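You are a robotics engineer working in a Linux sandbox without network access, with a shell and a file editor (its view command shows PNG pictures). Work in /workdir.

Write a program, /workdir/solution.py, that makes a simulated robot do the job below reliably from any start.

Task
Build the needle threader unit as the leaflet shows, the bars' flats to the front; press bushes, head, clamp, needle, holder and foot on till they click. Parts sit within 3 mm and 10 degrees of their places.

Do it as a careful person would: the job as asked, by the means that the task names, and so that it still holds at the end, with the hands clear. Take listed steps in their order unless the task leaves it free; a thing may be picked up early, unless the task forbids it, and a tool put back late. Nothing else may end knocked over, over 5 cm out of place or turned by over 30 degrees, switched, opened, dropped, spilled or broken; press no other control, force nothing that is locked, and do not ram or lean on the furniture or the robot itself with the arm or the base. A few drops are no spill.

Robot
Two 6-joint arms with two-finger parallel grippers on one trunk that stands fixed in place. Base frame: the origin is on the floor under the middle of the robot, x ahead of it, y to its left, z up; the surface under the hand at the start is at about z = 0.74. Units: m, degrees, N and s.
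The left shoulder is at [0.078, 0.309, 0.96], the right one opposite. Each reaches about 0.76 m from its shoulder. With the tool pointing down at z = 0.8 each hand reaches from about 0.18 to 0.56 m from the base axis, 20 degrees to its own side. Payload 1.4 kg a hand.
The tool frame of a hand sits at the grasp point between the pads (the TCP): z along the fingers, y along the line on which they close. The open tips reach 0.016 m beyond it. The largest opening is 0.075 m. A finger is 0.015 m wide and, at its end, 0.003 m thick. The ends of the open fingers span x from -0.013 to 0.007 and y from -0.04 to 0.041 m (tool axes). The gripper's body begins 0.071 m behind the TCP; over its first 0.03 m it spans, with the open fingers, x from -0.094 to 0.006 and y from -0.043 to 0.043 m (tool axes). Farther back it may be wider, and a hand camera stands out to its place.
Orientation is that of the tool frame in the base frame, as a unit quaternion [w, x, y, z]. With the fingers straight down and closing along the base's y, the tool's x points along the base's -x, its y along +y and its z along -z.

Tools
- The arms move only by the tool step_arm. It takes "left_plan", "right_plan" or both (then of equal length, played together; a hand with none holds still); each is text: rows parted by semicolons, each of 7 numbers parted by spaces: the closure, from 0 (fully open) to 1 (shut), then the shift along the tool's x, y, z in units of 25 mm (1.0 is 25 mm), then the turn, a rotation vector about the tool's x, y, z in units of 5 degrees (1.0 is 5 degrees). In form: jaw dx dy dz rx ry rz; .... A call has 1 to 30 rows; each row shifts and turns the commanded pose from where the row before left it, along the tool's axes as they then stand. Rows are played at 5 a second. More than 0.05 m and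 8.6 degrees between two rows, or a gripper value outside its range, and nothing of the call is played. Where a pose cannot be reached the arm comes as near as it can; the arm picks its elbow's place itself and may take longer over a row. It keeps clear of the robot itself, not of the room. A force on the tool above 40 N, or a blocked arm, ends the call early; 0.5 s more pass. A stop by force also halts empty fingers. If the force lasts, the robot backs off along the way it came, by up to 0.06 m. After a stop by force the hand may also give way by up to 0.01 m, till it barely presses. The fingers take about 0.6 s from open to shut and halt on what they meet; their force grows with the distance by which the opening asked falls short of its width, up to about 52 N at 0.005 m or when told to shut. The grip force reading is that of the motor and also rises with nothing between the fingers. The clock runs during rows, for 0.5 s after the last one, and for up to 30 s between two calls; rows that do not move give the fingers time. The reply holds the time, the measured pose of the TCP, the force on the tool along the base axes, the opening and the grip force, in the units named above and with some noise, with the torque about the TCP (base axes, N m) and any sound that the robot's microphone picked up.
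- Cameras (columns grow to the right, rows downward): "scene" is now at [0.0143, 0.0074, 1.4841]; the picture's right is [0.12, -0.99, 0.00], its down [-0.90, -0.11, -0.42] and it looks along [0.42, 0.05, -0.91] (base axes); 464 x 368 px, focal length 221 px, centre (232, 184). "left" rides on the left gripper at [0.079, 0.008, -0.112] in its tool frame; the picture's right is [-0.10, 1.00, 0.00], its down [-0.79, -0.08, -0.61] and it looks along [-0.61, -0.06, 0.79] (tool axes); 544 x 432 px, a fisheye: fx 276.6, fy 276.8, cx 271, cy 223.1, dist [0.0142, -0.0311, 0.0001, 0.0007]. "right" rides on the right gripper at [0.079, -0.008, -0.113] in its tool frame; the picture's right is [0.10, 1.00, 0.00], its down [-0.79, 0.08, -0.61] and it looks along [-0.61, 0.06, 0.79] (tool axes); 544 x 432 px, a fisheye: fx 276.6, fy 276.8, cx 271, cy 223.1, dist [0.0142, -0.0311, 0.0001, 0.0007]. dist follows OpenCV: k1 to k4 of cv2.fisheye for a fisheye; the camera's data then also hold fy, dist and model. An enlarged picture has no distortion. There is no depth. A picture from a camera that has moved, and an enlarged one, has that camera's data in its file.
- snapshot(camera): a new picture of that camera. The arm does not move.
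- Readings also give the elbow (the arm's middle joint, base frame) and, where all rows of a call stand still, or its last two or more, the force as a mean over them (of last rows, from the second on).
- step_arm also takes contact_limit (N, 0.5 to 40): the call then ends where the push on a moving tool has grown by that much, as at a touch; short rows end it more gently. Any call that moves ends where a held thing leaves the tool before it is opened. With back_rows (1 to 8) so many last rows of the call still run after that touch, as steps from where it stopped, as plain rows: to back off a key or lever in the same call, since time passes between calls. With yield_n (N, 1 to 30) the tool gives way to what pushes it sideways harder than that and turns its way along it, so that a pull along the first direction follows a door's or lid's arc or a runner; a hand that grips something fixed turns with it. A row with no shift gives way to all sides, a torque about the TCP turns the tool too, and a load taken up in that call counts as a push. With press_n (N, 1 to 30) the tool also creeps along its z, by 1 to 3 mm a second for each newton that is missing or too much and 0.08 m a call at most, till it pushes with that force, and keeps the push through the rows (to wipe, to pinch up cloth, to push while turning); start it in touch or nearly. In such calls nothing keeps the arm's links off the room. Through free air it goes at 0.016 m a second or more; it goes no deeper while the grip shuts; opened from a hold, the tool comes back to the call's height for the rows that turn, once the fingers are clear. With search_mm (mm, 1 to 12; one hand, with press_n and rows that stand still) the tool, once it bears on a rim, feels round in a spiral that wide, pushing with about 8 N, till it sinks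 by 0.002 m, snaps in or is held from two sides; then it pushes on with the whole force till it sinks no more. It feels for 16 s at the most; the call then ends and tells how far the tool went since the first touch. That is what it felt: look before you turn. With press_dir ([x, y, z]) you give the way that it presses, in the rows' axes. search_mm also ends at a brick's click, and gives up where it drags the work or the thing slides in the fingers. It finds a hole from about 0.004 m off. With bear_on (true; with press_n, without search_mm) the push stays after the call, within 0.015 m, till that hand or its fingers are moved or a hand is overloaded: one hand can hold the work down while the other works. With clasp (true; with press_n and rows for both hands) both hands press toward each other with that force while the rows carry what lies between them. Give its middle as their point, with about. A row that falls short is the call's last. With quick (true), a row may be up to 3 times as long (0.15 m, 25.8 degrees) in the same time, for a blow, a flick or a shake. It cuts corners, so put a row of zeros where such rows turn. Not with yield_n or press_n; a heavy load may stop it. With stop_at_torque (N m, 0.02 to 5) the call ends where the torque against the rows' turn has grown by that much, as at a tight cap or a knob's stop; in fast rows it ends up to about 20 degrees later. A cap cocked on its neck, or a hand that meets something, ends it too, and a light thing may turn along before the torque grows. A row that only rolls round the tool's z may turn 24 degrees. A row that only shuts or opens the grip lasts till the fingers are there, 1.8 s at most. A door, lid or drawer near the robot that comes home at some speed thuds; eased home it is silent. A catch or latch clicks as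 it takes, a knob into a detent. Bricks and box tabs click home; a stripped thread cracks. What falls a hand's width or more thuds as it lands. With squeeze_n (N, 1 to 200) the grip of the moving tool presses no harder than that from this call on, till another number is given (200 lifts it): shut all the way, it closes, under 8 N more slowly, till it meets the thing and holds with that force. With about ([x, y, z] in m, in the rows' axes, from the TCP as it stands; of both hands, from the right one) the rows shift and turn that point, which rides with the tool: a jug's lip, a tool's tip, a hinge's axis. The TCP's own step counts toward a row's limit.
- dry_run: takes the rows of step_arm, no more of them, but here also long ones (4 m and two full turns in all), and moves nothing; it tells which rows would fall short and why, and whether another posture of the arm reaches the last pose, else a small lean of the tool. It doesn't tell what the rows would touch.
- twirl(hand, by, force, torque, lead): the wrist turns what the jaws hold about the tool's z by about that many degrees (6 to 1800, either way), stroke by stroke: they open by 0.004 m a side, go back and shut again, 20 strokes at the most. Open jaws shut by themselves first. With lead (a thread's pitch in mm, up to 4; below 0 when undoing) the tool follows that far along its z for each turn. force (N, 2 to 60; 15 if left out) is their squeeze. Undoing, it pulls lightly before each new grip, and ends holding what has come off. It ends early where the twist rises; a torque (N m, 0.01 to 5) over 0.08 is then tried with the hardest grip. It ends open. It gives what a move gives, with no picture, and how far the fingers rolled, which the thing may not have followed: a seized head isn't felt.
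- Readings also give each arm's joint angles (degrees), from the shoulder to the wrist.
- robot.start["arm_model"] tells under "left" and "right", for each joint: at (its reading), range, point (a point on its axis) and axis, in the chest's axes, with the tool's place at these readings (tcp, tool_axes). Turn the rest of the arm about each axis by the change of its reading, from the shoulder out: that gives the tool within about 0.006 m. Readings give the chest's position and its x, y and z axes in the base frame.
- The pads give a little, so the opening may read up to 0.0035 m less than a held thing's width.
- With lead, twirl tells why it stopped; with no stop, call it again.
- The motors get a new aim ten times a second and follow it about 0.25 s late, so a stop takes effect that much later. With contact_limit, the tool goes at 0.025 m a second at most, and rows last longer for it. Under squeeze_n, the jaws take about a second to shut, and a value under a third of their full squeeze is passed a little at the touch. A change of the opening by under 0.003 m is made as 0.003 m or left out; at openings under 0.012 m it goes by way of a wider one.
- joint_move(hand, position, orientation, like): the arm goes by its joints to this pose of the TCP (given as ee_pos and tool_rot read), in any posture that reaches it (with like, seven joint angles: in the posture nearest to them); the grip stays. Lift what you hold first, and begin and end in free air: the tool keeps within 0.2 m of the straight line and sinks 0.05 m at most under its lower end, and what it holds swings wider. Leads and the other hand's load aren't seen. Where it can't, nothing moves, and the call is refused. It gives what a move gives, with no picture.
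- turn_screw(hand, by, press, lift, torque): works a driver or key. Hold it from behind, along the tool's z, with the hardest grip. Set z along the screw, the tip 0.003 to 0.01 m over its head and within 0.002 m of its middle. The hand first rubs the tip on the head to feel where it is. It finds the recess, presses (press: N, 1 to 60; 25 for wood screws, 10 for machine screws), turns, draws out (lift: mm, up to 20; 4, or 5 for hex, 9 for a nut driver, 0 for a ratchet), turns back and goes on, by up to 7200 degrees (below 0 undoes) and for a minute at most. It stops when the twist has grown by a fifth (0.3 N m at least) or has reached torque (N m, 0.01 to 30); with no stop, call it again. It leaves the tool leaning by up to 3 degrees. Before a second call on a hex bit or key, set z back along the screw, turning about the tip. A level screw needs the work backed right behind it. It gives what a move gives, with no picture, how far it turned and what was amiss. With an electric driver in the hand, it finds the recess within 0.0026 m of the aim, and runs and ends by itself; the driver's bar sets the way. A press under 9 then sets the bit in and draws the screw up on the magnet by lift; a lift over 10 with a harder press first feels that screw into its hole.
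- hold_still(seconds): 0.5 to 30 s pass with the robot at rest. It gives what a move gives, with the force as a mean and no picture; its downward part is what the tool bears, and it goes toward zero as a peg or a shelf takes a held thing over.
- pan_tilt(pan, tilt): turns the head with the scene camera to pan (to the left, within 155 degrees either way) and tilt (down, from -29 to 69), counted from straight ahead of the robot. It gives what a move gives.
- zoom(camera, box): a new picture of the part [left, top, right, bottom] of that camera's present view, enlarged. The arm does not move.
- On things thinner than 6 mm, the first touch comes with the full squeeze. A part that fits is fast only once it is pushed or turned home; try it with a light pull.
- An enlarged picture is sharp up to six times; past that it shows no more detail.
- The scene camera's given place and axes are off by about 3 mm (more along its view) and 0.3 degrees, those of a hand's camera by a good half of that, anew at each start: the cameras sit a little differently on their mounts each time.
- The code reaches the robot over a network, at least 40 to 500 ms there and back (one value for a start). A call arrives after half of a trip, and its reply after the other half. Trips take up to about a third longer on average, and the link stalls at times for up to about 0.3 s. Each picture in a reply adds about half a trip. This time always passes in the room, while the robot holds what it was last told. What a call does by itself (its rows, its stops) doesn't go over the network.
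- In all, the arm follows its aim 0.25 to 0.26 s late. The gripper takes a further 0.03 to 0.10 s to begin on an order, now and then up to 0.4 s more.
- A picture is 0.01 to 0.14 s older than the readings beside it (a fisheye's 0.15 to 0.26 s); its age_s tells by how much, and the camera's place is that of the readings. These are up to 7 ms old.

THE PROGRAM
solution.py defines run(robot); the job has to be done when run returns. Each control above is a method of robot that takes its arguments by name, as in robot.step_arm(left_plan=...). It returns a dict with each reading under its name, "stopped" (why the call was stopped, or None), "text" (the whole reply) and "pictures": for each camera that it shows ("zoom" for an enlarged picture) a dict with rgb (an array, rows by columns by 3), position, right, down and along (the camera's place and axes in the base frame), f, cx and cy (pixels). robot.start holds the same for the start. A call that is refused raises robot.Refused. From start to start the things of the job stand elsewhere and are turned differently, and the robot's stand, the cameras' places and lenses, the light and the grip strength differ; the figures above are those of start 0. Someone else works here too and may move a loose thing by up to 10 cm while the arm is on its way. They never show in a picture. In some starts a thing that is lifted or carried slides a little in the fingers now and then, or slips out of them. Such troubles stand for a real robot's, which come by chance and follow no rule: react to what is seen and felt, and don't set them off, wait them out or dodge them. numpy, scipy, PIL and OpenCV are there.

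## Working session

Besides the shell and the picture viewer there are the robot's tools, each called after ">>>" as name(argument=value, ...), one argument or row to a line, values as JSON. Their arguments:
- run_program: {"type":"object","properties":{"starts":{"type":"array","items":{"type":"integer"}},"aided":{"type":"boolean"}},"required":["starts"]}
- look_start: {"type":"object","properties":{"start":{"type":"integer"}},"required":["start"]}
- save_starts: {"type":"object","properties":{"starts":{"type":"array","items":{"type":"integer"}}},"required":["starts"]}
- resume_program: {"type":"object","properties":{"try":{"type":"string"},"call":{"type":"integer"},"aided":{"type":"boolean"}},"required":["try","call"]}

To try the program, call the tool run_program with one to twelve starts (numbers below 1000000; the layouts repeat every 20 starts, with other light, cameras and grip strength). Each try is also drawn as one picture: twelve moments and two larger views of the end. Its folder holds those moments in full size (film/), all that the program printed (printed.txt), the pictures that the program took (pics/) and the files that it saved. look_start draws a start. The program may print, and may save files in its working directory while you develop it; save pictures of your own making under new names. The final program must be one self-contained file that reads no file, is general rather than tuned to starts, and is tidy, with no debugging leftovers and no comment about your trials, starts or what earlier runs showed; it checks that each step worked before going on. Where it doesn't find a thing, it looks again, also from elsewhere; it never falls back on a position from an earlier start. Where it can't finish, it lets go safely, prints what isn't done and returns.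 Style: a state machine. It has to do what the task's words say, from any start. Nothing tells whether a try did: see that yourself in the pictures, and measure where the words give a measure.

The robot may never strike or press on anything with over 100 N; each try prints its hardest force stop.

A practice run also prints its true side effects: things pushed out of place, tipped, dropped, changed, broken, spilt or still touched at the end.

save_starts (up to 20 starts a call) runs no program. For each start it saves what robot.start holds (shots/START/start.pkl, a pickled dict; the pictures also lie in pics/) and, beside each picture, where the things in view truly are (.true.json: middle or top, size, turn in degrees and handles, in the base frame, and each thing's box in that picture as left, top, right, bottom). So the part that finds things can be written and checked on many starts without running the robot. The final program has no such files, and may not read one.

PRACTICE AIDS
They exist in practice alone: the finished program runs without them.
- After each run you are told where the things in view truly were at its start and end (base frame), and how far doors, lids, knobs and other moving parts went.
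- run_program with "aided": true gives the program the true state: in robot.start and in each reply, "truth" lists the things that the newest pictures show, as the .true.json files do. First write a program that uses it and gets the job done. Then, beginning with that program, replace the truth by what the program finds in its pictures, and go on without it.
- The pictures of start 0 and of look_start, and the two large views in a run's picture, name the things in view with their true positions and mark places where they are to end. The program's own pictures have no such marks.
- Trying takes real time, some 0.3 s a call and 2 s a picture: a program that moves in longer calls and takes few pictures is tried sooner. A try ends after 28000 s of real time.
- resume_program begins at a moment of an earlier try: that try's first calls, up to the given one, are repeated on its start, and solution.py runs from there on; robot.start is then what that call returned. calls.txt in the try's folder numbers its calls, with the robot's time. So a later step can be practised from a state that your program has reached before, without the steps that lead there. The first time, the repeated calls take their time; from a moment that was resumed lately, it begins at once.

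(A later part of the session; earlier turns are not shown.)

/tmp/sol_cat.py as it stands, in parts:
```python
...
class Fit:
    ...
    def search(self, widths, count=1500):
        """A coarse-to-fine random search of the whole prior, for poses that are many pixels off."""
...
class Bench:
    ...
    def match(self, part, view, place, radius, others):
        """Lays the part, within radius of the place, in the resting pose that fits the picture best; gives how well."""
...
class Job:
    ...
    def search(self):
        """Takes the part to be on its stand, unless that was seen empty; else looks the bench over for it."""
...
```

>>> run_program(
  starts=[423,433,439,435,426,425,422,438,437,429,431,434],
  aided=true,
)

```text
start 423: the program ran to its end; ended at 1835 s after 953 calls; force stops 0; side effects: none; picture: runs/039_start423/film.png
truly, at the start (base frame, m): threader shaft middle [0.42, 0.09, 0.812], turned -90.0 degrees; needle bar middle [0.421, -0.18, 0.818], turned -90.0 degrees; presser bar middle [0.421, -0.245, 0.835], turned -90.0 degrees; oil ring middle [0.35, -0.18, 0.764], turned -90.0 degrees; presser spring middle [0.35, -0.245, 0.778], turned -90.0 degrees; presser collar middle [0.35, -0.31, 0.765], turned -90.0 degrees; return spring middle [0.42, 0.155, 0.772], turned -90.0 degrees; threader lever middle [0.35, 0.105, 0.766], turned -90.0 degrees; stop collar middle [0.35, 0.18, 0.765], turned -90.0 degrees; bronze bush middle [0.418, 0.056, 0.761], turned -30.0 degrees; bronze bush middle [0.458, 0.168, 0.761], turned -81.0 degrees; threader head middle [0.295, 0.086, 0.767], turned -90.0 degrees; needle clamp middle [0.29, -0.186, 0.77], turned -90.0 degrees; machine needle middle [0.23, -0.18, 0.772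], turned -90.0 degrees; foot holder middle [0.288, -0.245, 0.771], turned -90.0 degrees; zigzag foot middle [0.285, -0.31, 0.765], turned -90.0 degrees
truly, at the end (base frame, m): threader shaft middle [0.343, -0.029, 0.838], turned -90.0 degrees; needle bar middle [0.349, -0.057, 0.844], turned -89.0 degrees; presser bar middle [0.368, -0.057, 0.861], turned -92.0 degrees; oil ring middle [0.349, -0.057, 0.86], turned -104.0 degrees; presser spring middle [0.368, -0.057, 0.874], turned -90.0 degrees; presser collar middle [0.368, -0.057, 0.895], turned -75.0 degrees; return spring middle [0.342, -0.029, 0.86], turned -166.0 degrees; threader lever middle [0.343, -0.014, 0.876], turned -92.0 degrees; stop collar middle [0.342, -0.029, 0.883], turned -106.0 degrees; bronze bush middle [0.349, -0.057, 0.848], turned -86.0 degrees; threader head middle [0.346, -0.032, 0.893], turned -90.0 degrees; needle clamp middle [0.349, -0.063, 0.91], turned -90.0 degrees; machine needle middle [0.23, -0.18, 0.772], turned -90.0 degrees; foot holder middle [0.289, -0.245, 0.771], turned -90.0 degrees; zigzag foot middle [0.285, -0.31, 0.765], turned -90.0 degrees
Not done: needle, holder, foot

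start 433: the program ran to its end; ended at 1543 s after 799 calls; force stops 0; side effects: none; picture: runs/039_start433/film.png
truly, at the start (base frame, m): threader shaft middle [0.42, 0.24, 0.812], turned -90.0 degrees; needle bar middle [0.421, -0.03, 0.818], turned -90.0 degrees; presser bar middle [0.421, -0.095, 0.835], turned -90.0 degrees; oil ring middle [0.35, -0.03, 0.764], turned -90.0 degrees; presser spring middle [0.35, -0.095, 0.778], turned -90.0 degrees; presser collar middle [0.35, -0.16, 0.765], turned -90.0 degrees; return spring middle [0.42, 0.305, 0.772], turned -90.0 degrees; threader lever middle [0.35, 0.255, 0.766], turned -90.0 degrees; stop collar middle [0.35, 0.33, 0.765], turned -90.0 degrees; bronze bush middle [0.409, 0.003, 0.761], turned -22.0 degrees; threader head middle [0.295, 0.236, 0.767], turned -90.0 degrees; needle clamp middle [0.29, -0.036, 0.77], turned -90.0 degrees; foot holder middle [0.288, -0.095, 0.771], turned -90.0 degrees; zigzag foot middle [0.285, -0.16, 0.765], turned -90.0 degrees; head frame middle [0.35, 0.105, 0.818], turned -90.0 degrees; threader parts board middle [0.325, 0.105, 0.758], turned -90.0 degrees
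truly, at the end (base frame, m): threader shaft middle [0.343, 0.121, 0.838], turned -91.0 degrees; needle bar middle [0.349, 0.093, 0.844], turned -89.0 degrees; presser bar middle [0.368, 0.093, 0.861], turned -91.0 degrees; oil ring middle [0.348, 0.093, 0.861], turned -45.0 degrees; presser spring middle [0.367, 0.093, 0.874], turned -46.0 degrees; presser collar middle [0.367, 0.093, 0.895], turned -46.0 degrees; return spring middle [0.342, 0.121, 0.86], turned -179.0 degrees; threader lever middle [0.342, 0.136, 0.876], turned -92.0 degrees; stop collar middle [0.342, 0.122, 0.883], turned -138.0 degrees; bronze bush middle [0.348, 0.093, 0.849], turned -143.0 degrees; bronze bush middle [0.367, 0.093, 0.849], turned -107.0 degrees; threader head middle [0.347, 0.118, 0.893], turned -88.0 degrees; needle clamp middle [0.348, 0.087, 0.91], turned -90.0 degrees; machine needle middle [0.348, 0.093, 0.931], turned -90.0 degrees; foot holder middle [0.365, 0.093, 0.944], turned -93.0 degrees; zigzag foot middle [0.354, 0.093, 0.953], turned -89.0 degrees
All parts are fitted.

start 439: the program ran to its end; ended at 698 s after 574 calls; force stops 0; side effects: none; picture: runs/039_start439/film.png
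truly, at the start (base frame, m): threader shaft middle [0.57, 0.29, 0.812], turned -90.0 degrees; needle bar middle [0.571, 0.02, 0.818], turned -90.0 degrees; presser bar middle [0.571, -0.045, 0.835], turned -90.0 degrees; oil ring middle [0.5, 0.02, 0.764], turned -90.0 degrees; presser spring middle [0.5, -0.045, 0.778], turned -90.0 degrees; presser collar middle [0.5, -0.11, 0.765], turned -90.0 degrees; return spring middle [0.57, 0.355, 0.772], turned -90.0 degrees; threader lever middle [0.5, 0.305, 0.766], turned -90.0 degrees; stop collar middle [0.5, 0.38, 0.765], turned -90.0 degrees; bronze bush middle [0.617, 0.342, 0.761], turned -171.0 degrees; bronze bush middle [0.347, 0.312, 0.761], turned -14.0 degrees; threader head middle [0.445, 0.286, 0.767], turned -90.0 degrees; needle clamp middle [0.44, 0.014, 0.77], turned -90.0 degrees; foot holder middle [0.438, -0.045, 0.771], turned -90.0 degrees; zigzag foot middle [0.435, -0.11, 0.765], turned -90.0 degrees; head frame middle [0.5, 0.155, 0.818], turned -90.0 degrees
truly, at the end (base frame, m): threader shaft middle [0.57, 0.29, 0.812], turned -90.0 degrees; needle bar middle [0.571, 0.02, 0.818], turned -90.0 degrees; presser bar middle [0.571, -0.045, 0.835], turned -90.0 degrees; oil ring middle [0.5, 0.02, 0.764], turned -90.0 degrees; presser spring middle [0.5, -0.045, 0.778], turned -90.0 degrees; presser collar middle [0.5, -0.11, 0.765], turned -90.0 degrees; return spring middle [0.57, 0.355, 0.772], turned -90.0 degrees; threader lever middle [0.5, 0.305, 0.766], turned -90.0 degrees; stop collar middle [0.5, 0.38, 0.765], turned -90.0 degrees; bronze bush middle [0.617, 0.342, 0.761], turned -171.0 degrees; bronze bush middle [0.347, 0.312, 0.761], turned -14.0 degrees; threader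 head middle [0.445, 0.286, 0.767], turned -90.0 degrees; needle clamp middle [0.44, 0.014, 0.77], turned -90.0 degrees; machine needle middle [0.38, 0.02, 0.772], turned -90.0 degrees; foot holder middle [0.438, -0.045, 0.771], turned -90.0 degrees; zigzag foot middle [0.435, -0.11, 0.765], turned -90.0 degrees
survey was cut short: there is no free way
survey was cut short: there is no free way
survey was cut short: there is no free way
survey was cut short: there is no free way
survey was cut short: there is no free way
survey was cut short: there is no free way
survey was cut short: there is no free way
survey was cut short: there is no free way
survey was cut short: there is no free way
survey was cut short: there is no free way
survey was cut short: there is no free way
survey was cut short: there is no free way
survey was cut short: there is no free way
survey was cut short: there is no free way
survey was cut short: there is no free way
survey was cut short: there is no free way
survey was cut short: there is no free way
survey was cut short: there is no free way
survey was cut short: there is no free way
survey was cut short: there is no free way
survey was cut short: there is no free way
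survey was cut short: there is no free way
survey was cut short: there is no free way
survey was cut short: there is no free way
survey was cut short: there is no free way
survey was cut short: there is no free way
Not done: rear bush, front bush, presser bar, needle bar, shaft, presser spring, return spring, oil ring, lever, presser collar, stop collar, head, clamp, needle, holder, foot

start 435: the program ran to its end; ended at 1498 s after 733 calls; force stops 0; side effects: none; picture: runs/039_start435/film.png
truly, at the start (base frame, m): threader shaft middle [0.42, 0.14, 0.812], turned -90.0 degrees; needle bar middle [0.421, -0.13, 0.818], turned -90.0 degrees; presser bar middle [0.421, -0.195, 0.835], turned -90.0 degrees; oil ring middle [0.35, -0.13, 0.764], turned -90.0 degrees; presser spring middle [0.35, -0.195, 0.778], turned -90.0 degrees; presser collar middle [0.35, -0.26, 0.765], turned -90.0 degrees; return spring middle [0.42, 0.205, 0.772], turned -90.0 degrees; threader lever middle [0.35, 0.155, 0.766], turned -90.0 degrees; stop collar middle [0.35, 0.23, 0.765], turned -90.0 degrees; bronze bush middle [0.486, -0.071, 0.748], turned 15.0 degrees; bronze bush middle [0.367, -0.095, 0.761], turned 57.0 degrees; threader head middle [0.295, 0.136, 0.767], turned -90.0 degrees; needle clamp middle [0.29, -0.136, 0.77], turned -90.0 degrees; foot holder middle [0.288, -0.195, 0.771], turned -90.0 degrees; zigzag foot middle [0.285, -0.26, 0.765], turned -90.0 degrees; head frame middle [0.35, 0.005, 0.818], turned -90.0 degrees
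truly, at the end (base frame, m): return spring middle [0.342, 0.021, 0.86], turned -167.0 degrees; threader lever middle [0.342, 0.036, 0.876], turned -93.0 degrees; stop collar middle [0.341, 0.022, 0.883], turned -123.0 degrees; threader head middle [0.346, 0.018, 0.893], turned -89.0 degrees; needle clamp middle [0.348, -0.013, 0.91], turned -90.0 degrees; foot holder middle [0.288, -0.195, 0.771], turned -90.0 degrees; zigzag foot middle [0.285, -0.26, 0.765], turned -90.0 degrees
grasp was cut short: the needle is not between the fingers
Not done: needle, holder, foot

start 426: the program ran to its end; ended at 1511 s after 750 calls; force stops 0; side effects: none; picture: runs/039_start426/film.png
truly, at the start (base frame, m): threader shaft middle [0.47, 0.24, 0.812], turned -90.0 degrees; needle bar middle [0.471, -0.03, 0.818], turned -90.0 degrees; presser bar middle [0.471, -0.095, 0.835], turned -90.0 degrees; oil ring middle [0.4, -0.03, 0.764], turned -90.0 degrees; presser spring middle [0.4, -0.095, 0.778], turned -90.0 degrees; presser collar middle [0.4, -0.16, 0.765], turned -90.0 degrees; return spring middle [0.47, 0.305, 0.772], turned -90.0 degrees; threader lever middle [0.4, 0.255, 0.766], turned -90.0 degrees; stop collar middle [0.4, 0.33, 0.765], turned -90.0 degrees; bronze bush middle [0.37, -0.024, 0.761], turned -160.0 degrees; bronze bush middle [0.534, 0.333, 0.747], turned 63.0 degrees; threader head middle [0.344, 0.236, 0.767], turned -90.0 degrees; needle clamp middle [0.34, -0.036, 0.77], turned -90.0 degrees; foot holder middle [0.338, -0.095, 0.771], turned -90.0 degrees; zigzag foot middle [0.335, -0.16, 0.765], turned -90.0 degrees; head frame middle [0.4, 0.105, 0.818], turned -90.0 degrees
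truly, at the end (base frame, m): threader shaft middle [0.392, 0.121, 0.838], turned -90.0 degrees; needle bar middle [0.399, 0.093, 0.844], turned -90.0 degrees; presser bar middle [0.418, 0.093, 0.861], turned -89.0 degrees; oil ring middle [0.398, 0.093, 0.861], turned -45.0 degrees; presser spring middle [0.417, 0.093, 0.874], turned -59.0 degrees; presser collar middle [0.417, 0.093, 0.895], turned -63.0 degrees; return spring middle [0.392, 0.121, 0.86], turned 177.0 degrees; threader lever middle [0.392, 0.136, 0.876], turned -92.0 degrees; stop collar middle [0.391, 0.121, 0.883], turned -136.0 degrees; bronze bush middle [0.417, 0.093, 0.848], turned -146.0 degrees; bronze bush middle [0.398, 0.093, 0.849], turned -1.0 degrees; threader head middle [0.396, 0.118, 0.893], turned -90.0 degrees; needle clamp middle [0.398, 0.087, 0.91], turned -90.0 degrees; machine needle middle [0.398, 0.093, 0.931], turned -90.0 degrees; foot holder middle [0.415, 0.093, 0.944], turned -90.0 degrees; zigzag foot middle [0.403, 0.093, 0.952], turned -91.0 degrees
All parts are fitted.

start 425: the program ran to its end; ended at 1301 s after 680 calls; force stops 0; side effects: none; picture: runs/039_start425/film.png
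truly, at the start (base frame, m): threader shaft middle [0.47, 0.14, 0.812], turned -90.0 degrees; needle bar middle [0.471, -0.13, 0.818], turned -90.0 degrees; presser bar middle [0.471, -0.195, 0.835], turned -90.0 degrees; oil ring middle [0.4, -0.13, 0.764], turned -90.0 degrees; presser spring middle [0.4, -0.195, 0.778], turned -90.0 degrees; presser collar middle [0.4, -0.26, 0.765], turned -90.0 degrees; return spring middle [0.47, 0.205, 0.772], turned -90.0 degrees; threader lever middle [0.4, 0.155, 0.766], turned -90.0 degrees; stop collar middle [0.4, 0.23, 0.765], turned -90.0 degrees; bronze bush middle [0.231, 0.145, 0.761], turned -23.0 degrees; bronze bush middle [0.523, 0.094, 0.761], turned 126.0 degrees; threader head middle [0.344, 0.136, 0.767], turned -90.0 degrees; needle clamp middle [0.34, -0.136, 0.77], turned -90.0 degrees; foot holder middle [0.338, -0.195, 0.771], turned -90.0 degrees; zigzag foot middle [0.335, -0.26, 0.765], turned -90.0 degrees; head frame middle [0.4, 0.005, 0.818], turned -90.0 degrees
truly, at the end (base frame, m): threader shaft middle [0.392, 0.021, 0.838], turned -90.0 degrees; needle bar middle [0.399, -0.007, 0.844], turned -91.0 degrees; presser bar middle [0.417, -0.007, 0.861], turned -90.0 degrees; oil ring middle [0.398, -0.007, 0.861], turned -106.0 degrees; presser spring middle [0.417, -0.007, 0.874], turned -105.0 degrees; presser collar middle [0.417, -0.007, 0.895], turned -76.0 degrees; return spring middle [0.392, 0.021, 0.86], turned -167.0 degrees; threader lever middle [0.392, 0.036, 0.876], turned -93.0 degrees; stop collar middle [0.391, 0.022, 0.883], turned -115.0 degrees; bronze bush middle [0.417, -0.007, 0.849], turned 6.0 degrees; bronze bush middle [0.398, -0.007, 0.849], turned 142.0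 degrees; threader head middle [0.396, 0.018, 0.893], turned -90.0 degrees; needle clamp middle [0.398, -0.013, 0.91], turned -90.0 degrees; machine needle middle [0.398, -0.007, 0.931], turned -90.0 degrees; foot holder middle [0.414, -0.007, 0.944], turned -90.0 degrees; zigzag foot middle [0.403, -0.007, 0.952], turned -91.0 degrees
All parts are fitted.

start 422: the program ran to its end; ended at 1858 s after 871 calls; force stops 0; side effects: none; picture: runs/039_start422/film.png
truly, at the start (base frame, m): threader shaft middle [0.52, 0.19, 0.812], turned -90.0 degrees; needle bar middle [0.521, -0.08, 0.818], turned -90.0 degrees; presser bar middle [0.521, -0.145, 0.835], turned -90.0 degrees; oil ring middle [0.45, -0.08, 0.764], turned -90.0 degrees; presser spring middle [0.45, -0.145, 0.778], turned -90.0 degrees; presser collar middle [0.45, -0.21, 0.765], turned -90.0 degrees; threader lever middle [0.45, 0.205, 0.766], turned -90.0 degrees; stop collar middle [0.45, 0.28, 0.765], turned -90.0 degrees; bronze bush middle [0.379, 0.267, 0.761], turned -52.0 degrees; threader head middle [0.395, 0.186, 0.767], turned -90.0 degrees; needle clamp middle [0.39, -0.086, 0.77], turned -90.0 degrees; foot holder middle [0.388, -0.145, 0.771], turned -90.0 degrees; zigzag foot middle [0.385, -0.21, 0.765], turned -90.0 degrees
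truly, at the end (base frame, m): threader shaft middle [0.443, 0.071, 0.838], turned -90.0 degrees; needle bar middle [0.449, 0.043, 0.844], turned -91.0 degrees; presser bar middle [0.467, 0.043, 0.861], turned -91.0 degrees; oil ring middle [0.448, 0.043, 0.861], turned -104.0 degrees; presser spring middle [0.467, 0.043, 0.874], turned -45.0 degrees; presser collar middle [0.467, 0.043, 0.895], turned -77.0 degrees; return spring middle [0.442, 0.071, 0.86], turned 177.0 degrees; threader lever middle [0.442, 0.086, 0.876], turned -90.0 degrees; stop collar middle [0.442, 0.072, 0.883], turned -157.0 degrees; bronze bush middle [0.448, 0.043, 0.849], turned 44.0 degrees; bronze bush middle [0.467, 0.043, 0.849], turned -83.0 degrees; threader head middle [0.447, 0.068, 0.893], turned -91.0 degrees; needle clamp middle [0.448, 0.036, 0.91], turned -91.0 degrees; machine needle middle [0.448, 0.043, 0.931], turned -90.0 degrees; foot holder middle [0.464, 0.043, 0.944], turned -90.0 degrees; zigzag foot middle [0.453, 0.043, 0.952], turned -90.0 degrees
All parts are fitted.

start 438: the program ran to its end; ended at 1275 s after 730 calls; force stops 0; side effects: none; picture: runs/039_start438/film.png
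truly, at the start (base frame, m): threader shaft middle [0.57, 0.24, 0.812], turned -90.0 degrees; needle bar middle [0.571, -0.03, 0.818], turned -90.0 degrees; presser bar middle [0.571, -0.095, 0.835], turned -90.0 degrees; oil ring middle [0.5, -0.03, 0.764], turned -90.0 degrees; presser spring middle [0.5, -0.095, 0.778], turned -90.0 degrees; presser collar middle [0.5, -0.16, 0.765], turned -90.0 degrees; threader lever middle [0.5, 0.255, 0.766], turned -90.0 degrees; stop collar middle [0.5, 0.33, 0.765], turned -90.0 degrees; bronze bush middle [0.58, 0.019, 0.761], turned -111.0 degrees; bronze bush middle [0.328, 0.066, 0.761], turned -56.0 degrees; threader head middle [0.444, 0.236, 0.767], turned -90.0 degrees; needle clamp middle [0.44, -0.036, 0.77], turned -90.0 degrees; foot holder middle [0.438, -0.095, 0.771], turned -90.0 degrees; zigzag foot middle [0.435, -0.16, 0.765], turned -90.0 degrees
truly, at the end (base frame, m): threader shaft middle [0.492, 0.121, 0.838], turned -90.0 degrees; needle bar middle [0.499, 0.093, 0.844], turned -89.0 degrees; presser bar middle [0.517, 0.093, 0.861], turned -90.0 degrees; oil ring middle [0.498, 0.093, 0.861], turned -63.0 degrees; presser spring middle [0.517, 0.093, 0.874], turned -44.0 degrees; presser collar middle [0.517, 0.093, 0.895], turned -60.0 degrees; return spring middle [0.492, 0.121, 0.86], turned 179.0 degrees; threader lever middle [0.492, 0.136, 0.876], turned -91.0 degrees; stop collar middle [0.492, 0.122, 0.883], turned -141.0 degrees; bronze bush middle [0.498, 0.093, 0.849], turned -137.0 degrees; bronze bush middle [0.517, 0.093, 0.848], turned -46.0 degrees; threader head middle [0.496, 0.118, 0.893], turned -91.0 degrees; needle clamp middle [0.498, 0.087, 0.91], turned -89.0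 degrees; machine needle middle [0.498, 0.093, 0.931], turned -91.0 degrees; foot holder middle [0.515, 0.093, 0.944], turned -89.0 degrees; zigzag foot middle [0.504, 0.093, 0.953], turned -90.0 degrees
All parts are fitted.

start 437: the program ran to its end; ended at 1258 s after 669 calls; force stops 0; side effects: none; picture: runs/039_start437/film.png
truly, at the start (base frame, m): threader shaft middle [0.42, 0.09, 0.812], turned -90.0 degrees; needle bar middle [0.421, -0.18, 0.818], turned -90.0 degrees; presser bar middle [0.421, -0.245, 0.835], turned -90.0 degrees; oil ring middle [0.35, -0.18, 0.764], turned -90.0 degrees; presser spring middle [0.35, -0.245, 0.778], turned -90.0 degrees; presser collar middle [0.35, -0.31, 0.765], turned -90.0 degrees; return spring middle [0.42, 0.155, 0.772], turned -90.0 degrees; threader lever middle [0.35, 0.105, 0.766], turned -90.0 degrees; stop collar middle [0.35, 0.18, 0.765], turned -90.0 degrees; bronze bush middle [0.399, 0.119, 0.761], turned 164.0 degrees; bronze bush middle [0.21, -0.044, 0.761], turned 79.0 degrees; threader head middle [0.295, 0.086, 0.767], turned -90.0 degrees; needle clamp middle [0.29, -0.186, 0.77], turned -90.0 degrees; foot holder middle [0.288, -0.245, 0.771], turned -90.0 degrees; zigzag foot middle [0.285, -0.31, 0.765], turned -90.0 degrees; head frame middle [0.35, -0.045, 0.818], turned -90.0 degrees
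truly, at the end (base frame, m): threader shaft middle [0.343, -0.029, 0.838], turned -90.0 degrees; needle bar middle [0.349, -0.057, 0.844], turned -90.0 degrees; presser bar middle [0.367, -0.057, 0.861], turned -92.0 degrees; oil ring middle [0.348, -0.057, 0.861], turned -105.0 degrees; presser spring middle [0.367, -0.057, 0.874], turned -90.0 degrees; presser collar middle [0.367, -0.057, 0.895], turned -75.0 degrees; return spring middle [0.342, -0.029, 0.86], turned -152.0 degrees; threader lever middle [0.342, -0.014, 0.875], turned -91.0 degrees; stop collar middle [0.342, -0.029, 0.883], turned -106.0 degrees; bronze bush middle [0.348, -0.057, 0.849], turned -165.0 degrees; bronze bush middle [0.367, -0.057, 0.849], turned 38.0 degrees; threader head middle [0.347, -0.032, 0.893], turned -88.0 degrees; needle clamp middle [0.348, -0.064, 0.91], turned -90.0 degrees; machine needle middle [0.348, -0.057, 0.931], turned -90.0 degrees; foot holder middle [0.365, -0.057, 0.944], turned -91.0 degrees; zigzag foot middle [0.353, -0.057, 0.953], turned -91.0 degrees
All parts are fitted.

start 429: the program ran to its end; ended at 1360 s after 646 calls; force stops 0; side effects: none; picture: runs/039_start429/film.png
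truly, at the start (base frame, m): threader shaft middle [0.42, 0.09, 0.812], turned -90.0 degrees; needle bar middle [0.421, -0.18, 0.818], turned -90.0 degrees; presser bar middle [0.421, -0.245, 0.835], turned -90.0 degrees; oil ring middle [0.35, -0.18, 0.764], turned -90.0 degrees; presser spring middle [0.35, -0.245, 0.778], turned -90.0 degrees; presser collar middle [0.35, -0.31, 0.765], turned -90.0 degrees; return spring middle [0.42, 0.155, 0.772], turned -90.0 degrees; threader lever middle [0.35, 0.105, 0.766], turned -90.0 degrees; stop collar middle [0.35, 0.18, 0.765], turned -90.0 degrees; bronze bush middle [0.237, -0.256, 0.761], turned 116.0 degrees; bronze bush middle [0.267, 0.009, 0.761], turned -131.0 degrees; threader head middle [0.294, 0.086, 0.767], turned -90.0 degrees; needle clamp middle [0.29, -0.186, 0.77], turned -90.0 degrees; foot holder middle [0.288, -0.245, 0.771], turned -90.0 degrees; zigzag foot middle [0.285, -0.31, 0.765], turned -90.0 degrees; head frame middle [0.35, -0.045, 0.818], turned -90.0 degrees
truly, at the end (base frame, m): threader shaft middle [0.342, -0.029, 0.838], turned -89.0 degrees; needle bar middle [0.349, -0.057, 0.844], turned -90.0 degrees; presser bar middle [0.368, -0.057, 0.861], turned -89.0 degrees; oil ring middle [0.348, -0.057, 0.861], turned -103.0 degrees; presser spring middle [0.367, -0.057, 0.874], turned -90.0 degrees; presser collar middle [0.367, -0.057, 0.895], turned -74.0 degrees; return spring middle [0.342, -0.029, 0.86], turned -166.0 degrees; threader lever middle [0.342, -0.014, 0.876], turned -92.0 degrees; stop collar middle [0.342, -0.028, 0.883], turned -113.0 degrees; bronze bush middle [0.367, -0.057, 0.849], turned 84.0 degrees; bronze bush middle [0.348, -0.057, 0.849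], turned -175.0 degrees; threader head middle [0.346, -0.032, 0.893], turned -90.0 degrees; needle clamp middle [0.348, -0.064, 0.91], turned -90.0 degrees; machine needle middle [0.348, -0.057, 0.931], turned -90.0 degrees; foot holder middle [0.365, -0.057, 0.944], turned -89.0 degrees; zigzag foot middle [0.353, -0.057, 0.953], turned -90.0 degrees
All parts are fitted.

start 431: the program ran to its end; ended at 1241 s after 671 calls; force stops 0; side effects: none; picture: runs/039_start431/film.png
truly, at the start (base frame, m): threader shaft middle [0.42, 0.29, 0.812], turned -90.0 degrees; needle bar middle [0.421, 0.02, 0.818], turned -90.0 degrees; presser bar middle [0.421, -0.045, 0.835], turned -90.0 degrees; oil ring middle [0.35, 0.02, 0.764], turned -90.0 degrees; presser spring middle [0.35, -0.045, 0.778], turned -90.0 degrees; presser collar middle [0.35, -0.11, 0.765], turned -90.0 degrees; return spring middle [0.42, 0.355, 0.772], turned -90.0 degrees; threader lever middle [0.35, 0.305, 0.766], turned -90.0 degrees; stop collar middle [0.35, 0.38, 0.765], turned -90.0 degrees; bronze bush middle [0.386, 0.278, 0.761], turned 62.0 degrees; bronze bush middle [0.231, 0.145, 0.761], turned -18.0 degrees; threader head middle [0.295, 0.286, 0.767], turned -90.0 degrees; needle clamp middle [0.29, 0.014, 0.77], turned -90.0 degrees; foot holder middle [0.288, -0.045, 0.771], turned -90.0 degrees; zigzag foot middle [0.285, -0.11, 0.765], turned -90.0 degrees; head frame middle [0.35, 0.155, 0.818], turned -90.0 degrees
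truly, at the end (base frame, m): threader shaft middle [0.342, 0.171, 0.838], turned -90.0 degrees; needle bar middle [0.349, 0.143, 0.844], turned -90.0 degrees; presser bar middle [0.367, 0.143, 0.861], turned -90.0 degrees; oil ring middle [0.348, 0.143, 0.861], turned -42.0 degrees; presser collar middle [0.367, 0.143, 0.895], turned -44.0 degrees; return spring middle [0.342, 0.171, 0.86], turned 164.0 degrees; threader lever middle [0.342, 0.186, 0.876], turned -92.0 degrees; stop collar middle [0.342, 0.172, 0.883], turned -139.0 degrees; bronze bush middle [0.348, 0.143, 0.849], turned 29.0 degrees; bronze bush middle [0.367, 0.143, 0.848], turned 25.0 degrees; threader head middle [0.346, 0.168, 0.893], turned -89.0 degrees; needle clamp middle [0.348, 0.137, 0.91], turned -89.0 degrees; machine needle middle [0.348, 0.143, 0.931], turned -90.0 degrees; foot holder middle [0.365, 0.143, 0.944], turned -90.0 degrees; zigzag foot middle [0.353, 0.143, 0.952], turned -90.0 degrees; head frame middle [0.35, 0.155, 0.818], turned -90.0 degrees
All parts are fitted.

start 434: the program ran to its end; ended at 1287 s after 709 calls; force stops 0; side effects: none; picture: runs/039_start434/film.png
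truly, at the start (base frame, m): threader shaft middle [0.47, 0.29, 0.812], turned -90.0 degrees; needle bar middle [0.471, 0.02, 0.818], turned -90.0 degrees; presser bar middle [0.471, -0.045, 0.835], turned -90.0 degrees; oil ring middle [0.4, 0.02, 0.764], turned -90.0 degrees; presser spring middle [0.4, -0.045, 0.778], turned -90.0 degrees; presser collar middle [0.4, -0.11, 0.765], turned -90.0 degrees; return spring middle [0.47, 0.355, 0.772], turned -90.0 degrees; threader lever middle [0.4, 0.305, 0.766], turned -90.0 degrees; stop collar middle [0.4, 0.38, 0.765], turned -90.0 degrees; bronze bush middle [0.312, 0.349, 0.761], turned -128.0 degrees; bronze bush middle [0.305, 0.387, 0.761], turned 135.0 degrees; threader head middle [0.345, 0.286, 0.767], turned -90.0 degrees; needle clamp middle [0.34, 0.014, 0.77], turned -90.0 degrees; foot holder middle [0.338, -0.045, 0.771], turned -90.0 degrees; zigzag foot middle [0.335, -0.11, 0.765], turned -90.0 degrees; head frame middle [0.4, 0.155, 0.818], turned -90.0 degrees
truly, at the end (base frame, m): threader shaft middle [0.392, 0.171, 0.838], turned -90.0 degrees; needle bar middle [0.399, 0.143, 0.844], turned -90.0 degrees; presser bar middle [0.417, 0.143, 0.861], turned -88.0 degrees; oil ring middle [0.398, 0.143, 0.861], turned -60.0 degrees; presser spring middle [0.417, 0.143, 0.874], turned -60.0 degrees; presser collar middle [0.417, 0.143, 0.895], turned -60.0 degrees; return spring middle [0.392, 0.171, 0.86], turned 166.0 degrees; threader lever middle [0.392, 0.186, 0.876], turned -92.0 degrees; stop collar middle [0.391, 0.171, 0.883], turned -150.0 degrees; bronze bush middle [0.398, 0.143, 0.849], turned -155.0 degrees; bronze bush middle [0.417, 0.143, 0.849], turned 89.0 degrees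; threader head middle [0.396, 0.168, 0.893], turned -89.0 degrees; needle clamp middle [0.398, 0.137, 0.91], turned -90.0 degrees; machine needle middle [0.398, 0.143, 0.931], turned -90.0 degrees; foot holder middle [0.415, 0.143, 0.944], turned -90.0 degrees; zigzag foot middle [0.404, 0.143, 0.953], turned -91.0 degrees
All parts are fitted.
```

```bash
cd /workdir; python3 dev/summ.py 039 short | cut -c1-220; cat /tmp/r1.txt | tail -3
```

```text
039_start422 calls 871 real 2159
   537 head         l-90>-90/25  c100 n41  w w w back_off@585 w w w back_off@611 w w w <snap>
   637 clamp        l0>0/30  c59 n19  w w w back_off@671 <snap>
   696 needle       l0>0/25  c64 n25  w w w back_off@731 <snap>
   798 foot         r0>0/45 l0>0/35  c71 n21  <snap> rel@866
039_start423 calls 953 real 2291
    27 rear bush    r-45>90/0 r45>45/16  c82 n21  w rel@106 <snap>
   156 presser bar  r24>24/25 r32>32/25  c226 n58  w w w back_off@186 w w w back_off@209 w w w back_off@225 w w w back_off@246 w w w back_off@266 w w w back_off@286 w w w back_off@313 search@333 w w w rel@379
   382 needle bar   r16>16/40  c34 n8  <pop> <snap>
   755 needle       r90>90/20 l15>-90/30 l-60>0/35 r0>90/40 l0>-90/50 l-69>-37/44 l83>-19/32 l-78>-79/12  c198 n0  miss_part@760 search@760 miss_part@776 search@776 miss_part@791 search@791 miss_part@801 search@801 miss_
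039_start425 calls 680 real 1620
   611 foot         r0>0/30 l0>0/35  c67 n14  w w <snap> rel@675
039_start426 calls 750 real 1936
    74 front bush   l4>-80/36 l0>-80/28 l-79>-79/44 l-79>-79/44 l-73>-15/20  c142 n50  rel@175 <snap> rel@213
   257 needle bar   l-16>-16/40  c39 n5  <pop> w w w <snap>
   688 foot         l0>0/30 l0>0/25  c61 n16  <snap> rel@746
039_start429 calls 646 real 1724
    74 front bush   r60>15/16 r15>15/16  c58 n9  <snap> rel@129
   171 needle bar   r16>16/40  c56 n9  w w w back_off@199 w w w
039_start431 calls 671 real 1609
    79 front bush   l15>-15/30 l-15>-15/20  c60 n12  w <snap> rel@136
039_start433 calls 799 real 1894
    28 rear bush    l0>-75/50 l-30>-30/20  c106 n44  w w <snap> rel@131
   134 front bush   l23>-84/28 l-60>-92/32 l89>-84/44 l-89>-92/32 l-61>-15/16  c118 n27  rel@219 <snap> rel@249
   718 foot         r0>34/0 l35>0/16  c80 n24  <snap> rel@795
039_start434 calls 709 real 1672
   624 foot         l0>0/25  c84 n29  w w w back_off@658 w w w back_off@677 <snap>
039_start435 calls 733 real 1873
   542 needle       r90>90/20 l2>-19/44 r10>21/20 r-7>21/20 r-1>21/20 r3>21/20 r3>21/20 r3>21/20 r3>21/20 r3>21/20 r3>21/20 r4>21/20 l30>-90/20 l60>-90/25 r6>31/32  c191 n6  miss_part@548 search@548 miss_part@563 search@
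039_start437 calls 669 real 1600
039_start438 calls 730 real 1746
   451 head         l-90>-90/35  c112 n32  w w w back_off@486 w w w back_off@503 w w w back_off@519 w w w back_off@539 w w w <snap>
039_start439 calls 574 real 
5:7 73s
7:8 59s
9:9 223s
```

```bash
cd /workdir && head -30 runs/039_start439/log.txt | cut -c1-200; cat dev/sl.py
```

```text
   0    0.0 SURVEY  
   8    7.0    fit Z all 0.33/462  camera [-1.6, 0.9, 0.8, 0.2, 0.2, -0.2]
  11    9.9    fit Z all 0.28/599  camera [0.3, 0.2, -0.2, 0.0, -0.1, -0.1]
  13   14.6    fit W all 0.58/2202  left [10.4, 0.4, -7.1, -0.1, 1.0, -1.5]
  15   17.9    fit W all 0.58/2279  left [0.2, 0.7, 0.0, 0.2, -0.0, 0.2]
  19   25.3    fit Z all 0.35/460  camera [1.0, 0.4, 5.7, 0.2, -0.4, 0.2]
  22   28.6    fit Z all 0.31/592  camera [-0.2, -0.1, 0.0, -0.1, 0.1, 0.0]
  22   28.6    TROUBLE there is no free way
  22   28.6 SURVEY  
  30   34.4    fit Z all 0.33/461  camera [-0.7, 0.1, 0.1, 0.1, 0.2, -0.1]
  33   37.3    fit Z all 0.30/599  camera [0.3, 0.0, -0.2, -0.1, -0.1, -0.1]
  35   42.2    fit W all 0.59/2241  left [0.3, -0.1, -0.6, -0.1, 0.0, -0.0]
  37   45.3    fit W all 0.59/2283  left [-0.1, -0.3, 0.2, -0.0, -0.1, 0.3]
  41   52.6    fit Z all 0.37/459  camera [0.6, 0.0, -0.2, 0.1, -0.2, 0.1]
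  44   55.7    fit Z all 0.31/593  camera [-0.3, -0.0, 0.1, -0.0, 0.1, 0.0]
  44   55.7    TROUBLE there is no free way
  44   55.7 SURVEY  
  52   61.5    fit Z all 0.33/461  camera [-0.4, 0.0, 0.2, 0.1, 0.1, 0.0]
  55   64.6    fit Z all 0.28/596  camera [0.3, -0.0, -0.2, -0.1, -0.1, -0.1]
  57   69.5    fit W all 0.59/2261  left [0.1, 0.2, -0.1, 0.0, 0.0, -0.1]
  59   72.6    fit W all 0.59/2286  left [0.1, -0.0, 0.2, 0.0, -0.0, 0.3]
  63   79.9    fit Z all 0.38/463  camera [0.6, 0.0, -0.2, 0.0, -0.2, 0.0]
  66   82.9    fit Z all 0.33/593  camera [0.0, 0.2, 0.2, 0.0, -0.0, 0.1]
  66   82.9    TROUBLE there is no free way
  66   82.9 SURVEY  
  74   88.7    fit Z all 0.35/459  camera [-0.4, 0.0, 0.1, 0.1, 0.1, 0.0]
  77   91.7    fit Z all 0.28/598  camera [0.3, -0.0, -0.1, -0.1, -0.1, -0.1]
  79   96.6    fit W all 0.58/2259  left [-0.0, -0.3, -0.3, -0.0, 0.1, -0.1]
  81   99.5    fit W all 0.59/2282  left [-0.1, 0.1, 0.1, 0.1, -0.1, 0.3]
  85  106.8    fit Z all 0.37/459  camera [0.0, 0.0, -0.2, 0.1, 0.0, -0.0]
#!/usr/bin/env python3
# short log: sl.py run [from call] [to call] [pattern to drop]
import sys,re,glob
f=glob.glob(f'/workdir/runs/{sys.argv[1]}*/log.txt')[0]; a=int(sys.argv[2]) if len(sys.argv)>2 else 0; b=int(sys.argv[3]) if len(sys.argv)>3 else 9999
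drop=sys.argv[4] if len(sys.argv)>4 else None; n=0
for l in open(f):
    m=re.match(r' *(\d+) +[\d.]+ ',l)
    if m: n=int(m.group(1))
    if a<=n<=b and not (drop and re.search(drop,l)):
        l=re.sub(r'sig \[[^]]*\] ','',l); l=re.sub(r'\S+ joints allow[^|]*\| ','',l); l=re.sub(r' +',' ',l.replace(', ',' ').replace('[ ','[')); print(l.strip()[:210])
```

```bash
cd /workdir && python3 dev/sl.py 039_start423 755 800 'nudge' | head -40; echo; python3 dev/sl.py 039_start435 542 570 'nudge' | head -30; cat dev/ov.py dev/pv.py
```

```text
755 1393.3 fit Z all 0.41/2246 part 0.53/217 right [0.1 0.2 0.1 -0.1 -0.0 -0.1] clamp [0.1 -0.1 -0.1 0.2 0.4 1.1] presser b [-0.1 0.2 -0.5] needle ba [0.0 0.2 1.4] shaft [0.1 -0.4 -2.2]
755 1393.3 true clamp [0.4 0. 0.3] yaw 0/0 tilt 0/0
# real 1800
755 1393.3 CHOOSE clamp
# real 1800
755 1393.3 PLAN needle
755 1393.3 APPROACH needle right (90 20) (90 20) at [229. -177. 750.]
759 1403.2 fit W all 0.47/1345 part 0.23/24 right [0.3 -0.4 0.5 0.1 0.1 -0.2] presser b [-0.0 0.0 -0.6] needle ba [-0.0 0.0 -0.8] shaft [0.0 0.1 -0.5]
759 1403.2 true needle [-0.3 0.3 0.1] yaw 0/0 tilt 0/0
760 1403.2 fit Z all 0.65/365 part 0.13/37 right [-0.3 0.1 1.1 0.2 0.0 -0.1]
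760 1403.2 true needle [-0.3 0.3 0.1] yaw 0/0 tilt 0/0
760 1403.2 MISS_PART needle
# real 1808
760 1403.2 SEARCH needle
# real 1826
770 1413.4 PLAN needle
770 1413.4 APPROACH needle left (15 30) (-90 30) at [504. 143. 737.]
775 1434.4 fit W all 0.71/445 left [-0.8 -0.5 -0.6 0.2 0.1 -0.0]
775 1434.4 MOVED needle [-275.3 -319.8 13.2] yaw 0/105 tilt 0/1 [230. -180. 772.]
775 1434.4 IDENTIFY needle
776 1434.4 fit Z all 0.91/149 left [0.0 -0.1 0.1 -0.1 0.1 -0.0]
776 1434.4 true needle [-275.3 -319.8 13.2] yaw 0/105 tilt 0/1
776 1434.4 MISS_PART needle
# real 1838
776 1434.4 SEARCH needle
# real 1858
785 1443.2 PLAN needle
785 1443.2 APPROACH needle left (-60 34) (0 35) at [527. 150. 737.]
790 1464.1 fit W all 0.47/1366 left [-0.1 0.0 -0.7 0.0 -0.3 -0.2] presser b [0.1 0.4 0.5] needle ba [0.0 0.1 0.3] shaft [-0.0 0.0 -1.7]
790 1464.1 MOVED needle [-298.4 -326.6 13.3] yaw 0/-60 tilt 0/1 [230. -180. 772.]
790 1464.1 IDENTIFY needle
791 1464.1 alt [-0.1 -0.3 0.2 0.0 0.0 0.0]
791 1464.1 MISS_PART needle
# real 1870
791 1464.1 SEARCH needle
# real 1887

542 1066.3 fit Z all 0.42/2220 part 0.52/219 right [-0.2 -0.4 0.7 -0.0 0.0 0.1] clamp [0.0 0.0 -0.0 0.2 0.3 0.9] presser b [-0.1 0.2 1.8] needle ba [-0.1 0.2 -0.6] shaft [-0.2 -0.5 -1.7]
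542 1066.3 true clamp [-0.6 -0.1 0.2] yaw 0/1 tilt 0/1
# real 1335
542 1066.3 CHOOSE clamp
# real 1335
542 1066.3 PLAN needle
542 1066.3 APPROACH needle right (90 20) (90 20) at [230. -128. 751.]
547 1078.1 fit W all 0.42/1172 part 0.08/30 right [0.5 -0.5 0.6 0.3 0.3 -0.1] presser b [-0.0 -0.0 -0.4] needle ba [0.0 0.1 -0.4] shaft [0.0 0.1 -0.3]
547 1078.1 true needle [-0.2 0.1 0. ] yaw 0/0 tilt 0/0
548 1078.1 fit Z all 0.55/268 part 0.21/48 right [-0.2 0.2 0.6 0.1 0.1 -0.1]
548 1078.1 true needle [-0.2 0.1 0. ] yaw 0/0 tilt 0/0
548 1078.1 MISS_PART needle
# real 1345
548 1078.1 SEARCH needle
# real 1367
558 1088.8 PLAN needle
558 1088.8 APPROACH needle left (2 32) (-19 44) at [186. 313. 753.]
562 1110.1 fit W all 0.80/696 left [-5.1 -3.0 0.6 0.5 -0.6 0.1]
562 1110.1 MOVED needle [ 24.7 -441.3 18. ] yaw 0/-79 tilt 0/91 [230. -130. 772.]
562 1110.1 IDENTIFY needle
563 1110.1 alt [-0.0 -0.3 0.2 0.1 -0.0 -0.0]
563 1110.1 MISS_PART needle
# real 1382
563 1110.1 SEARCH needle
# real 1402
#!/usr/bin/env python3
# ov.py run cols n1 n2 ...   (r prefix: raw picture)
import sys,glob,cv2,numpy as np
d=glob.glob(f'/workdir/runs/{sys.argv[1]}*')[0]; cols=int(sys.argv[2]); ims=[]
for n in sys.argv[3:]:
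    f=sorted(glob.glob(d+'/ov/*.jpg'),key=lambda p:abs(int(p[-8:-4])-int(n)))[0]
    im=cv2.imread(f)[::-1,::-1].copy(); cv2.putText(im,f[-8:-4],(3,16),0,0.55,(255,0,255),2); ims.append(im)
H=max(i.shape[0] for i in ims);W=max(i.shape[1] for i in ims)
M=np.zeros((H*((len(ims)+cols-1)//cols),W*cols,3),np.uint8)
for k,i in enumerate(ims): M[(k//cols)*H:(k//cols)*H+i.shape[0],(k%cols)*W:(k%cols)*W+i.shape[1]]=i
cv2.imwrite('/tmp/a.png',M)
#!/usr/bin/env python3
# pv.py run cols index...: raw hand pictures by their number
import sys,glob,cv2,numpy as np
d=glob.glob(f'/workdir/runs/{sys.argv[1]}*')[0]; cols=int(sys.argv[2]); ims=[]
for n in sys.argv[3:]:
    f=sorted(glob.glob(d+'/pics/*.png'),key=lambda p:abs(int(p.split('/')[-1].split('_')[0])-int(n)))[0]
    im=cv2.imread(f)[::-1,::-1]; im=cv2.resize(im,(400,int(400*im.shape[0]/im.shape[1])),interpolation=cv2.INTER_AREA); cv2.putText(im,f.split('/')[-1][:-4],(3,16),0,0.55,(255,0,255),2); ims.append(im)
H=max(i.shape[0] for i in ims);W=400
M=np.zeros((H*((len(ims)+cols-1)//cols),W*cols,3),np.uint8)
for k,i in enumerate(ims): M[(k//cols)*H:(k//cols)*H+i.shape[0],(k%cols)*W:(k%cols)*W+i.shape[1]]=i
cv2.imwrite('/tmp/a.png',M)
```

```bash
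cd /workdir && python3 - <<'EOF'
import cv2,numpy as np,glob
ims=[]
for r,n in (('423',760),('435',548)):
    im=cv2.imread(f'runs/039_start{r}/ov/{n:04d}.jpg')[::-1,::-1]; ims.append(im)
H=max(i.shape[0] for i in ims)
cv2.imwrite('/tmp/a.png',np.hstack([cv2.resize(i,(520,520)) for i in ims]))
EOF
grep -h "needle" runs/03[5-9]*/log.txt | grep -A0 "APPROACH needle [lr]" | awk '{print $5,$6,$7}' | sort | uniq -c | sort -rn | head -12
```

```text
     45   
      7 right (90, 20)
      6 right (3, 31)
      6 left (-90, 20)
      3 left (0, 25)
      2 right (90, 25)
      2 right (0, 40)
      2 left (0, 30)
      2 left (-90, 25)
      1 right (90, 40)
      1 right (6, 38)
      1 right (4, 38)
```

View /tmp/a.png

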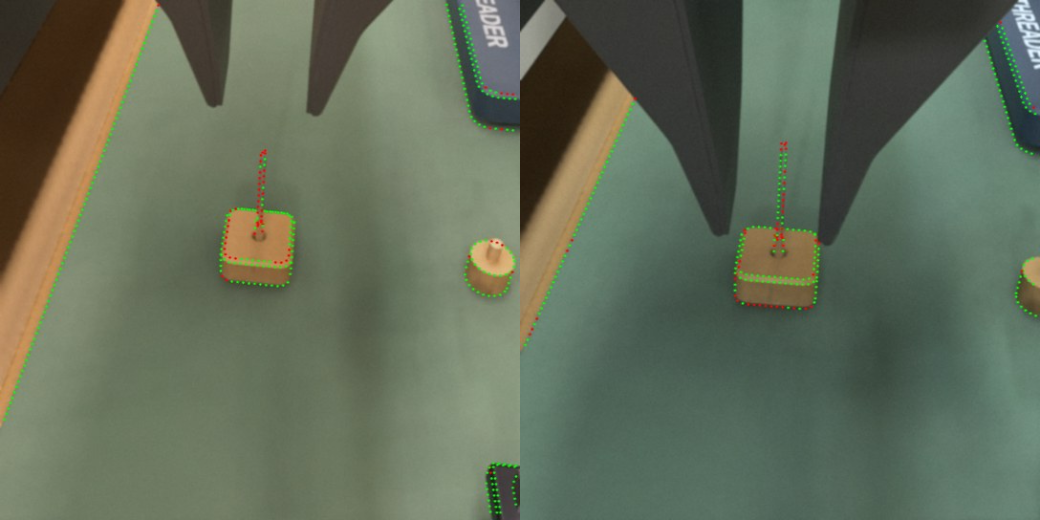

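```bash
cd /workdir && cat > dev/needle2.py <<'EOF'
import glob,re,sys
for f in sorted(glob.glob('/workdir/runs/03[2-9]*/log.txt')+glob.glob('/workdir/runs/0[4-9]*/log.txt')):
    on=False; out=[]; 
    for l in open(f):
        m=re.match(r' *(\d+) +[\d.]+ +(.*)',l)
        if not m: continue
        t=m.group(2); w=t.split()[0]
        if w=='APPROACH': on=bool(re.match(r'APPROACH needle (left|right)',t))
        if w=='CHOOSE': on=False
        if not on: continue
        if w.isupper() and w not in('MOVED','ALIGN','ENGAGE','INSERT','RELEASE','CARRY'): out.append(w[:4]+(t.split()[3] if w=='LIFT' else ''))
        elif w=='fit' and 'part' in t: out.append(re.search(r'part (\S+)/',t).group(1)[-3:])
    if out: print(f.split('/')[3][:3],f.split('/')[3][-3:],' '.join(out)[:170])
EOF
python3 dev/needle2.py; grep -h MOVED runs/03[0-9]*/log.txt | grep -v "needle \[" | awk '{print $4,$5}' | sed 's/\[.*//' | sort | uniq -c
```

```text
036 301 APPR .65 .67 GRAS .70 .78 LIFT0.7 .34 .63 .64 .79 BACK LIFT0.7 .39 .65 .68 BACK LIFT0.7 .36 .76 .70 BACK LIFT0.7 .37 .71 .80 PRES CHEC .74
036 302 APPR .63 .44 GRAS .69 .27 LIFT0.7 .44 .56 .27 PRES CHEC .63
036 304 APPR .44 .47 GRAS .65 .65 .33 LIFT0.7 .50 .58 .65 PRES CHEC .50
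036 308 APPR .49 .69 GRAS .73 .32 LIFT0.7 .83 .74 .70 PRES CHEC .58
036 309 APPR .27 .33 GRAS .55 .72 LIFT0.8 .48 .74 .64 PRES CHEC .54
036 310 APPR .52 .49 GRAS .71 .69 .34 LIFT0.7 .57 .53 .66 PRES CHEC .70
036 311 APPR .52 .53 GRAS .56 .67 LIFT0.7 .49 .42 .64 .65 PRES CHEC .50
036 312 APPR .73 .66 GRAS .69 .16 LIFT0.6 .75 .66 .70 PRES CHEC .61
036 314 APPR .59 .62 GRAS .59 .10 LIFT0.6 .50 .59 .63 PRES CHEC .64
036 316 APPR .39 .39 GRAS .66 .63 LIFT0.7 .29 .70 .63 BACK LIFT0.7 .38 .72 .53 .59 PRES CHEC .46
036 317 APPR .53 .58 GRAS .59 .72 LIFT0.8 .41 .71 .71 .53 .61 PRES CHEC .64
038 413 APPR .57 .60 GRAS .63 .71 LIFT0.7 .52 .63 .61 PRES CHEC .68
038 415 APPR .36 .26 GRAS .63 .54 .75 LIFT0.8 .63 .79 .55 PRES CHEC .64
038 419 APPR .49 .52 GRAS .73 .57 LIFT0.7 .69 .68 .81 PRES CHEC .79
039 422 APPR .44 .37 GRAS .66 .50 LIFT0.7 .23 .64 .53 BACK LIFT0.7 .41 .70 .59 .73 .74 PRES CHEC .68
039 423 APPR .23 .13 MISS SEAR PLAN APPR IDEN MISS SEAR PLAN APPR IDEN MISS SEAR PLAN MISS SEAR PLAN MISS SEAR PLAN APPR IDEN .56 PLAN MISS SEAR PLAN MISS SEAR PLAN APPR IDEN MIS
039 425 APPR .63 .64 GRAS .73 .21 LIFT0.7 .24 .55 .40 PRES CHEC .62
039 426 APPR .70 .69 GRAS .70 .48 LIFT0.8 .40 .56 .28 PRES CHEC .56
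039 429 APPR .25 .39 GRAS .55 .55 .73 LIFT0.7 .51 .74 .65 PRES CHEC .58
039 431 APPR .47 .49 GRAS .49 .50 .68 LIFT0.7 .36 .57 .53 PRES CHEC .56
039 433 APPR .36 .52 GRAS .47 .61 LIFT0.7 .47 .78 .57 PRES CHEC .57
039 434 APPR .49 .49 GRAS .55 .79 LIFT0.7 .50 .69 .75 PRES CHEC .51
039 435 APPR .08 .21 MISS SEAR PLAN APPR IDEN MISS SEAR PLAN APPR IDEN MISS SEAR PLAN APPR IDEN .42 PLAN APPR IDEN .40 PLAN APPR IDEN .39 PLAN APPR IDEN .41 PLAN APPR IDEN .40 PL
039 437 APPR .29 .32 GRAS .53 .00 LIFT0.7 .71 .71 .59 .23 PRES CHEC .62
039 438 APPR .60 .62 GRAS .66 .66 .34 LIFT0.9 .54 .74 .70 PRES CHEC .41
      1 foot 
     25 front bush
      1 holder 
      3 lever 
      1 needle bar
      6 presser bar
      6 rear bush
      2 shaft 
```

```bash
cd /workdir && cat dev/setup.py | head -30; ls runs/039_start439/ck | head -3; cat dev/ck.py
```

```text
import sys; sys.path.insert(0,'/workdir/dev')
from ld import *
from ck import worst
class R: pass
def setup(no,upto=0):
    r=R(); r.start=pickle.load(open(f'/workdir/shots/{no}/start.pkl','rb'))
    th=json.load(open(f'/workdir/shots/{no}/pics/000_scene.true.json'))['things']
    b=Bench(r); H=[Hand(r,'left'),Hand(r,'right')]
    sh=[t for t in th if t['name']=='threader shaft'][0]
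    b.board.local=pose(np.r_[np.array(sh['centre'][:2])*1000-[70,135],753])
    bs=[t for t in th if t['name']=='bronze bush']
    for p,t in zip(b.parts,bs):
        p.parent=None; p.local=pose(np.r_[np.array(t['centre'][:2])*1000,t['foot_top_z'][0]*1000+.2]); p.known=True
    for p in b.parts[:upto]: p.parent=b.frame; p.local=p.seat; p.done=True; p.known=True
    return b,H
import sys; sys.path.insert(0,'/workdir/dev')
import ld, harness
from ld import *
def load(path):
    harness.SPY=None
    j=harness.U(open(path,'rb')).load()[0]; harness.upgrade(j); return j
def worst(sp,h,T,op,held=None):
    pieces=[('f',f.shape,T@pose((0,s*op/2,0))) for f,s in zip(h.fingers,(1,-1))]+[('palm',h.tool.shape,T)]+([('held',held.shape,T@held.local)] if held else [])
    return min((round(float(bd.shape.gap(s,bk@pl,40))-(5 if n=='palm' else 0),1),n,bd.name) for n,s,pl in pieces for bd,bk in zip(sp.bodies,sp.frames))
```

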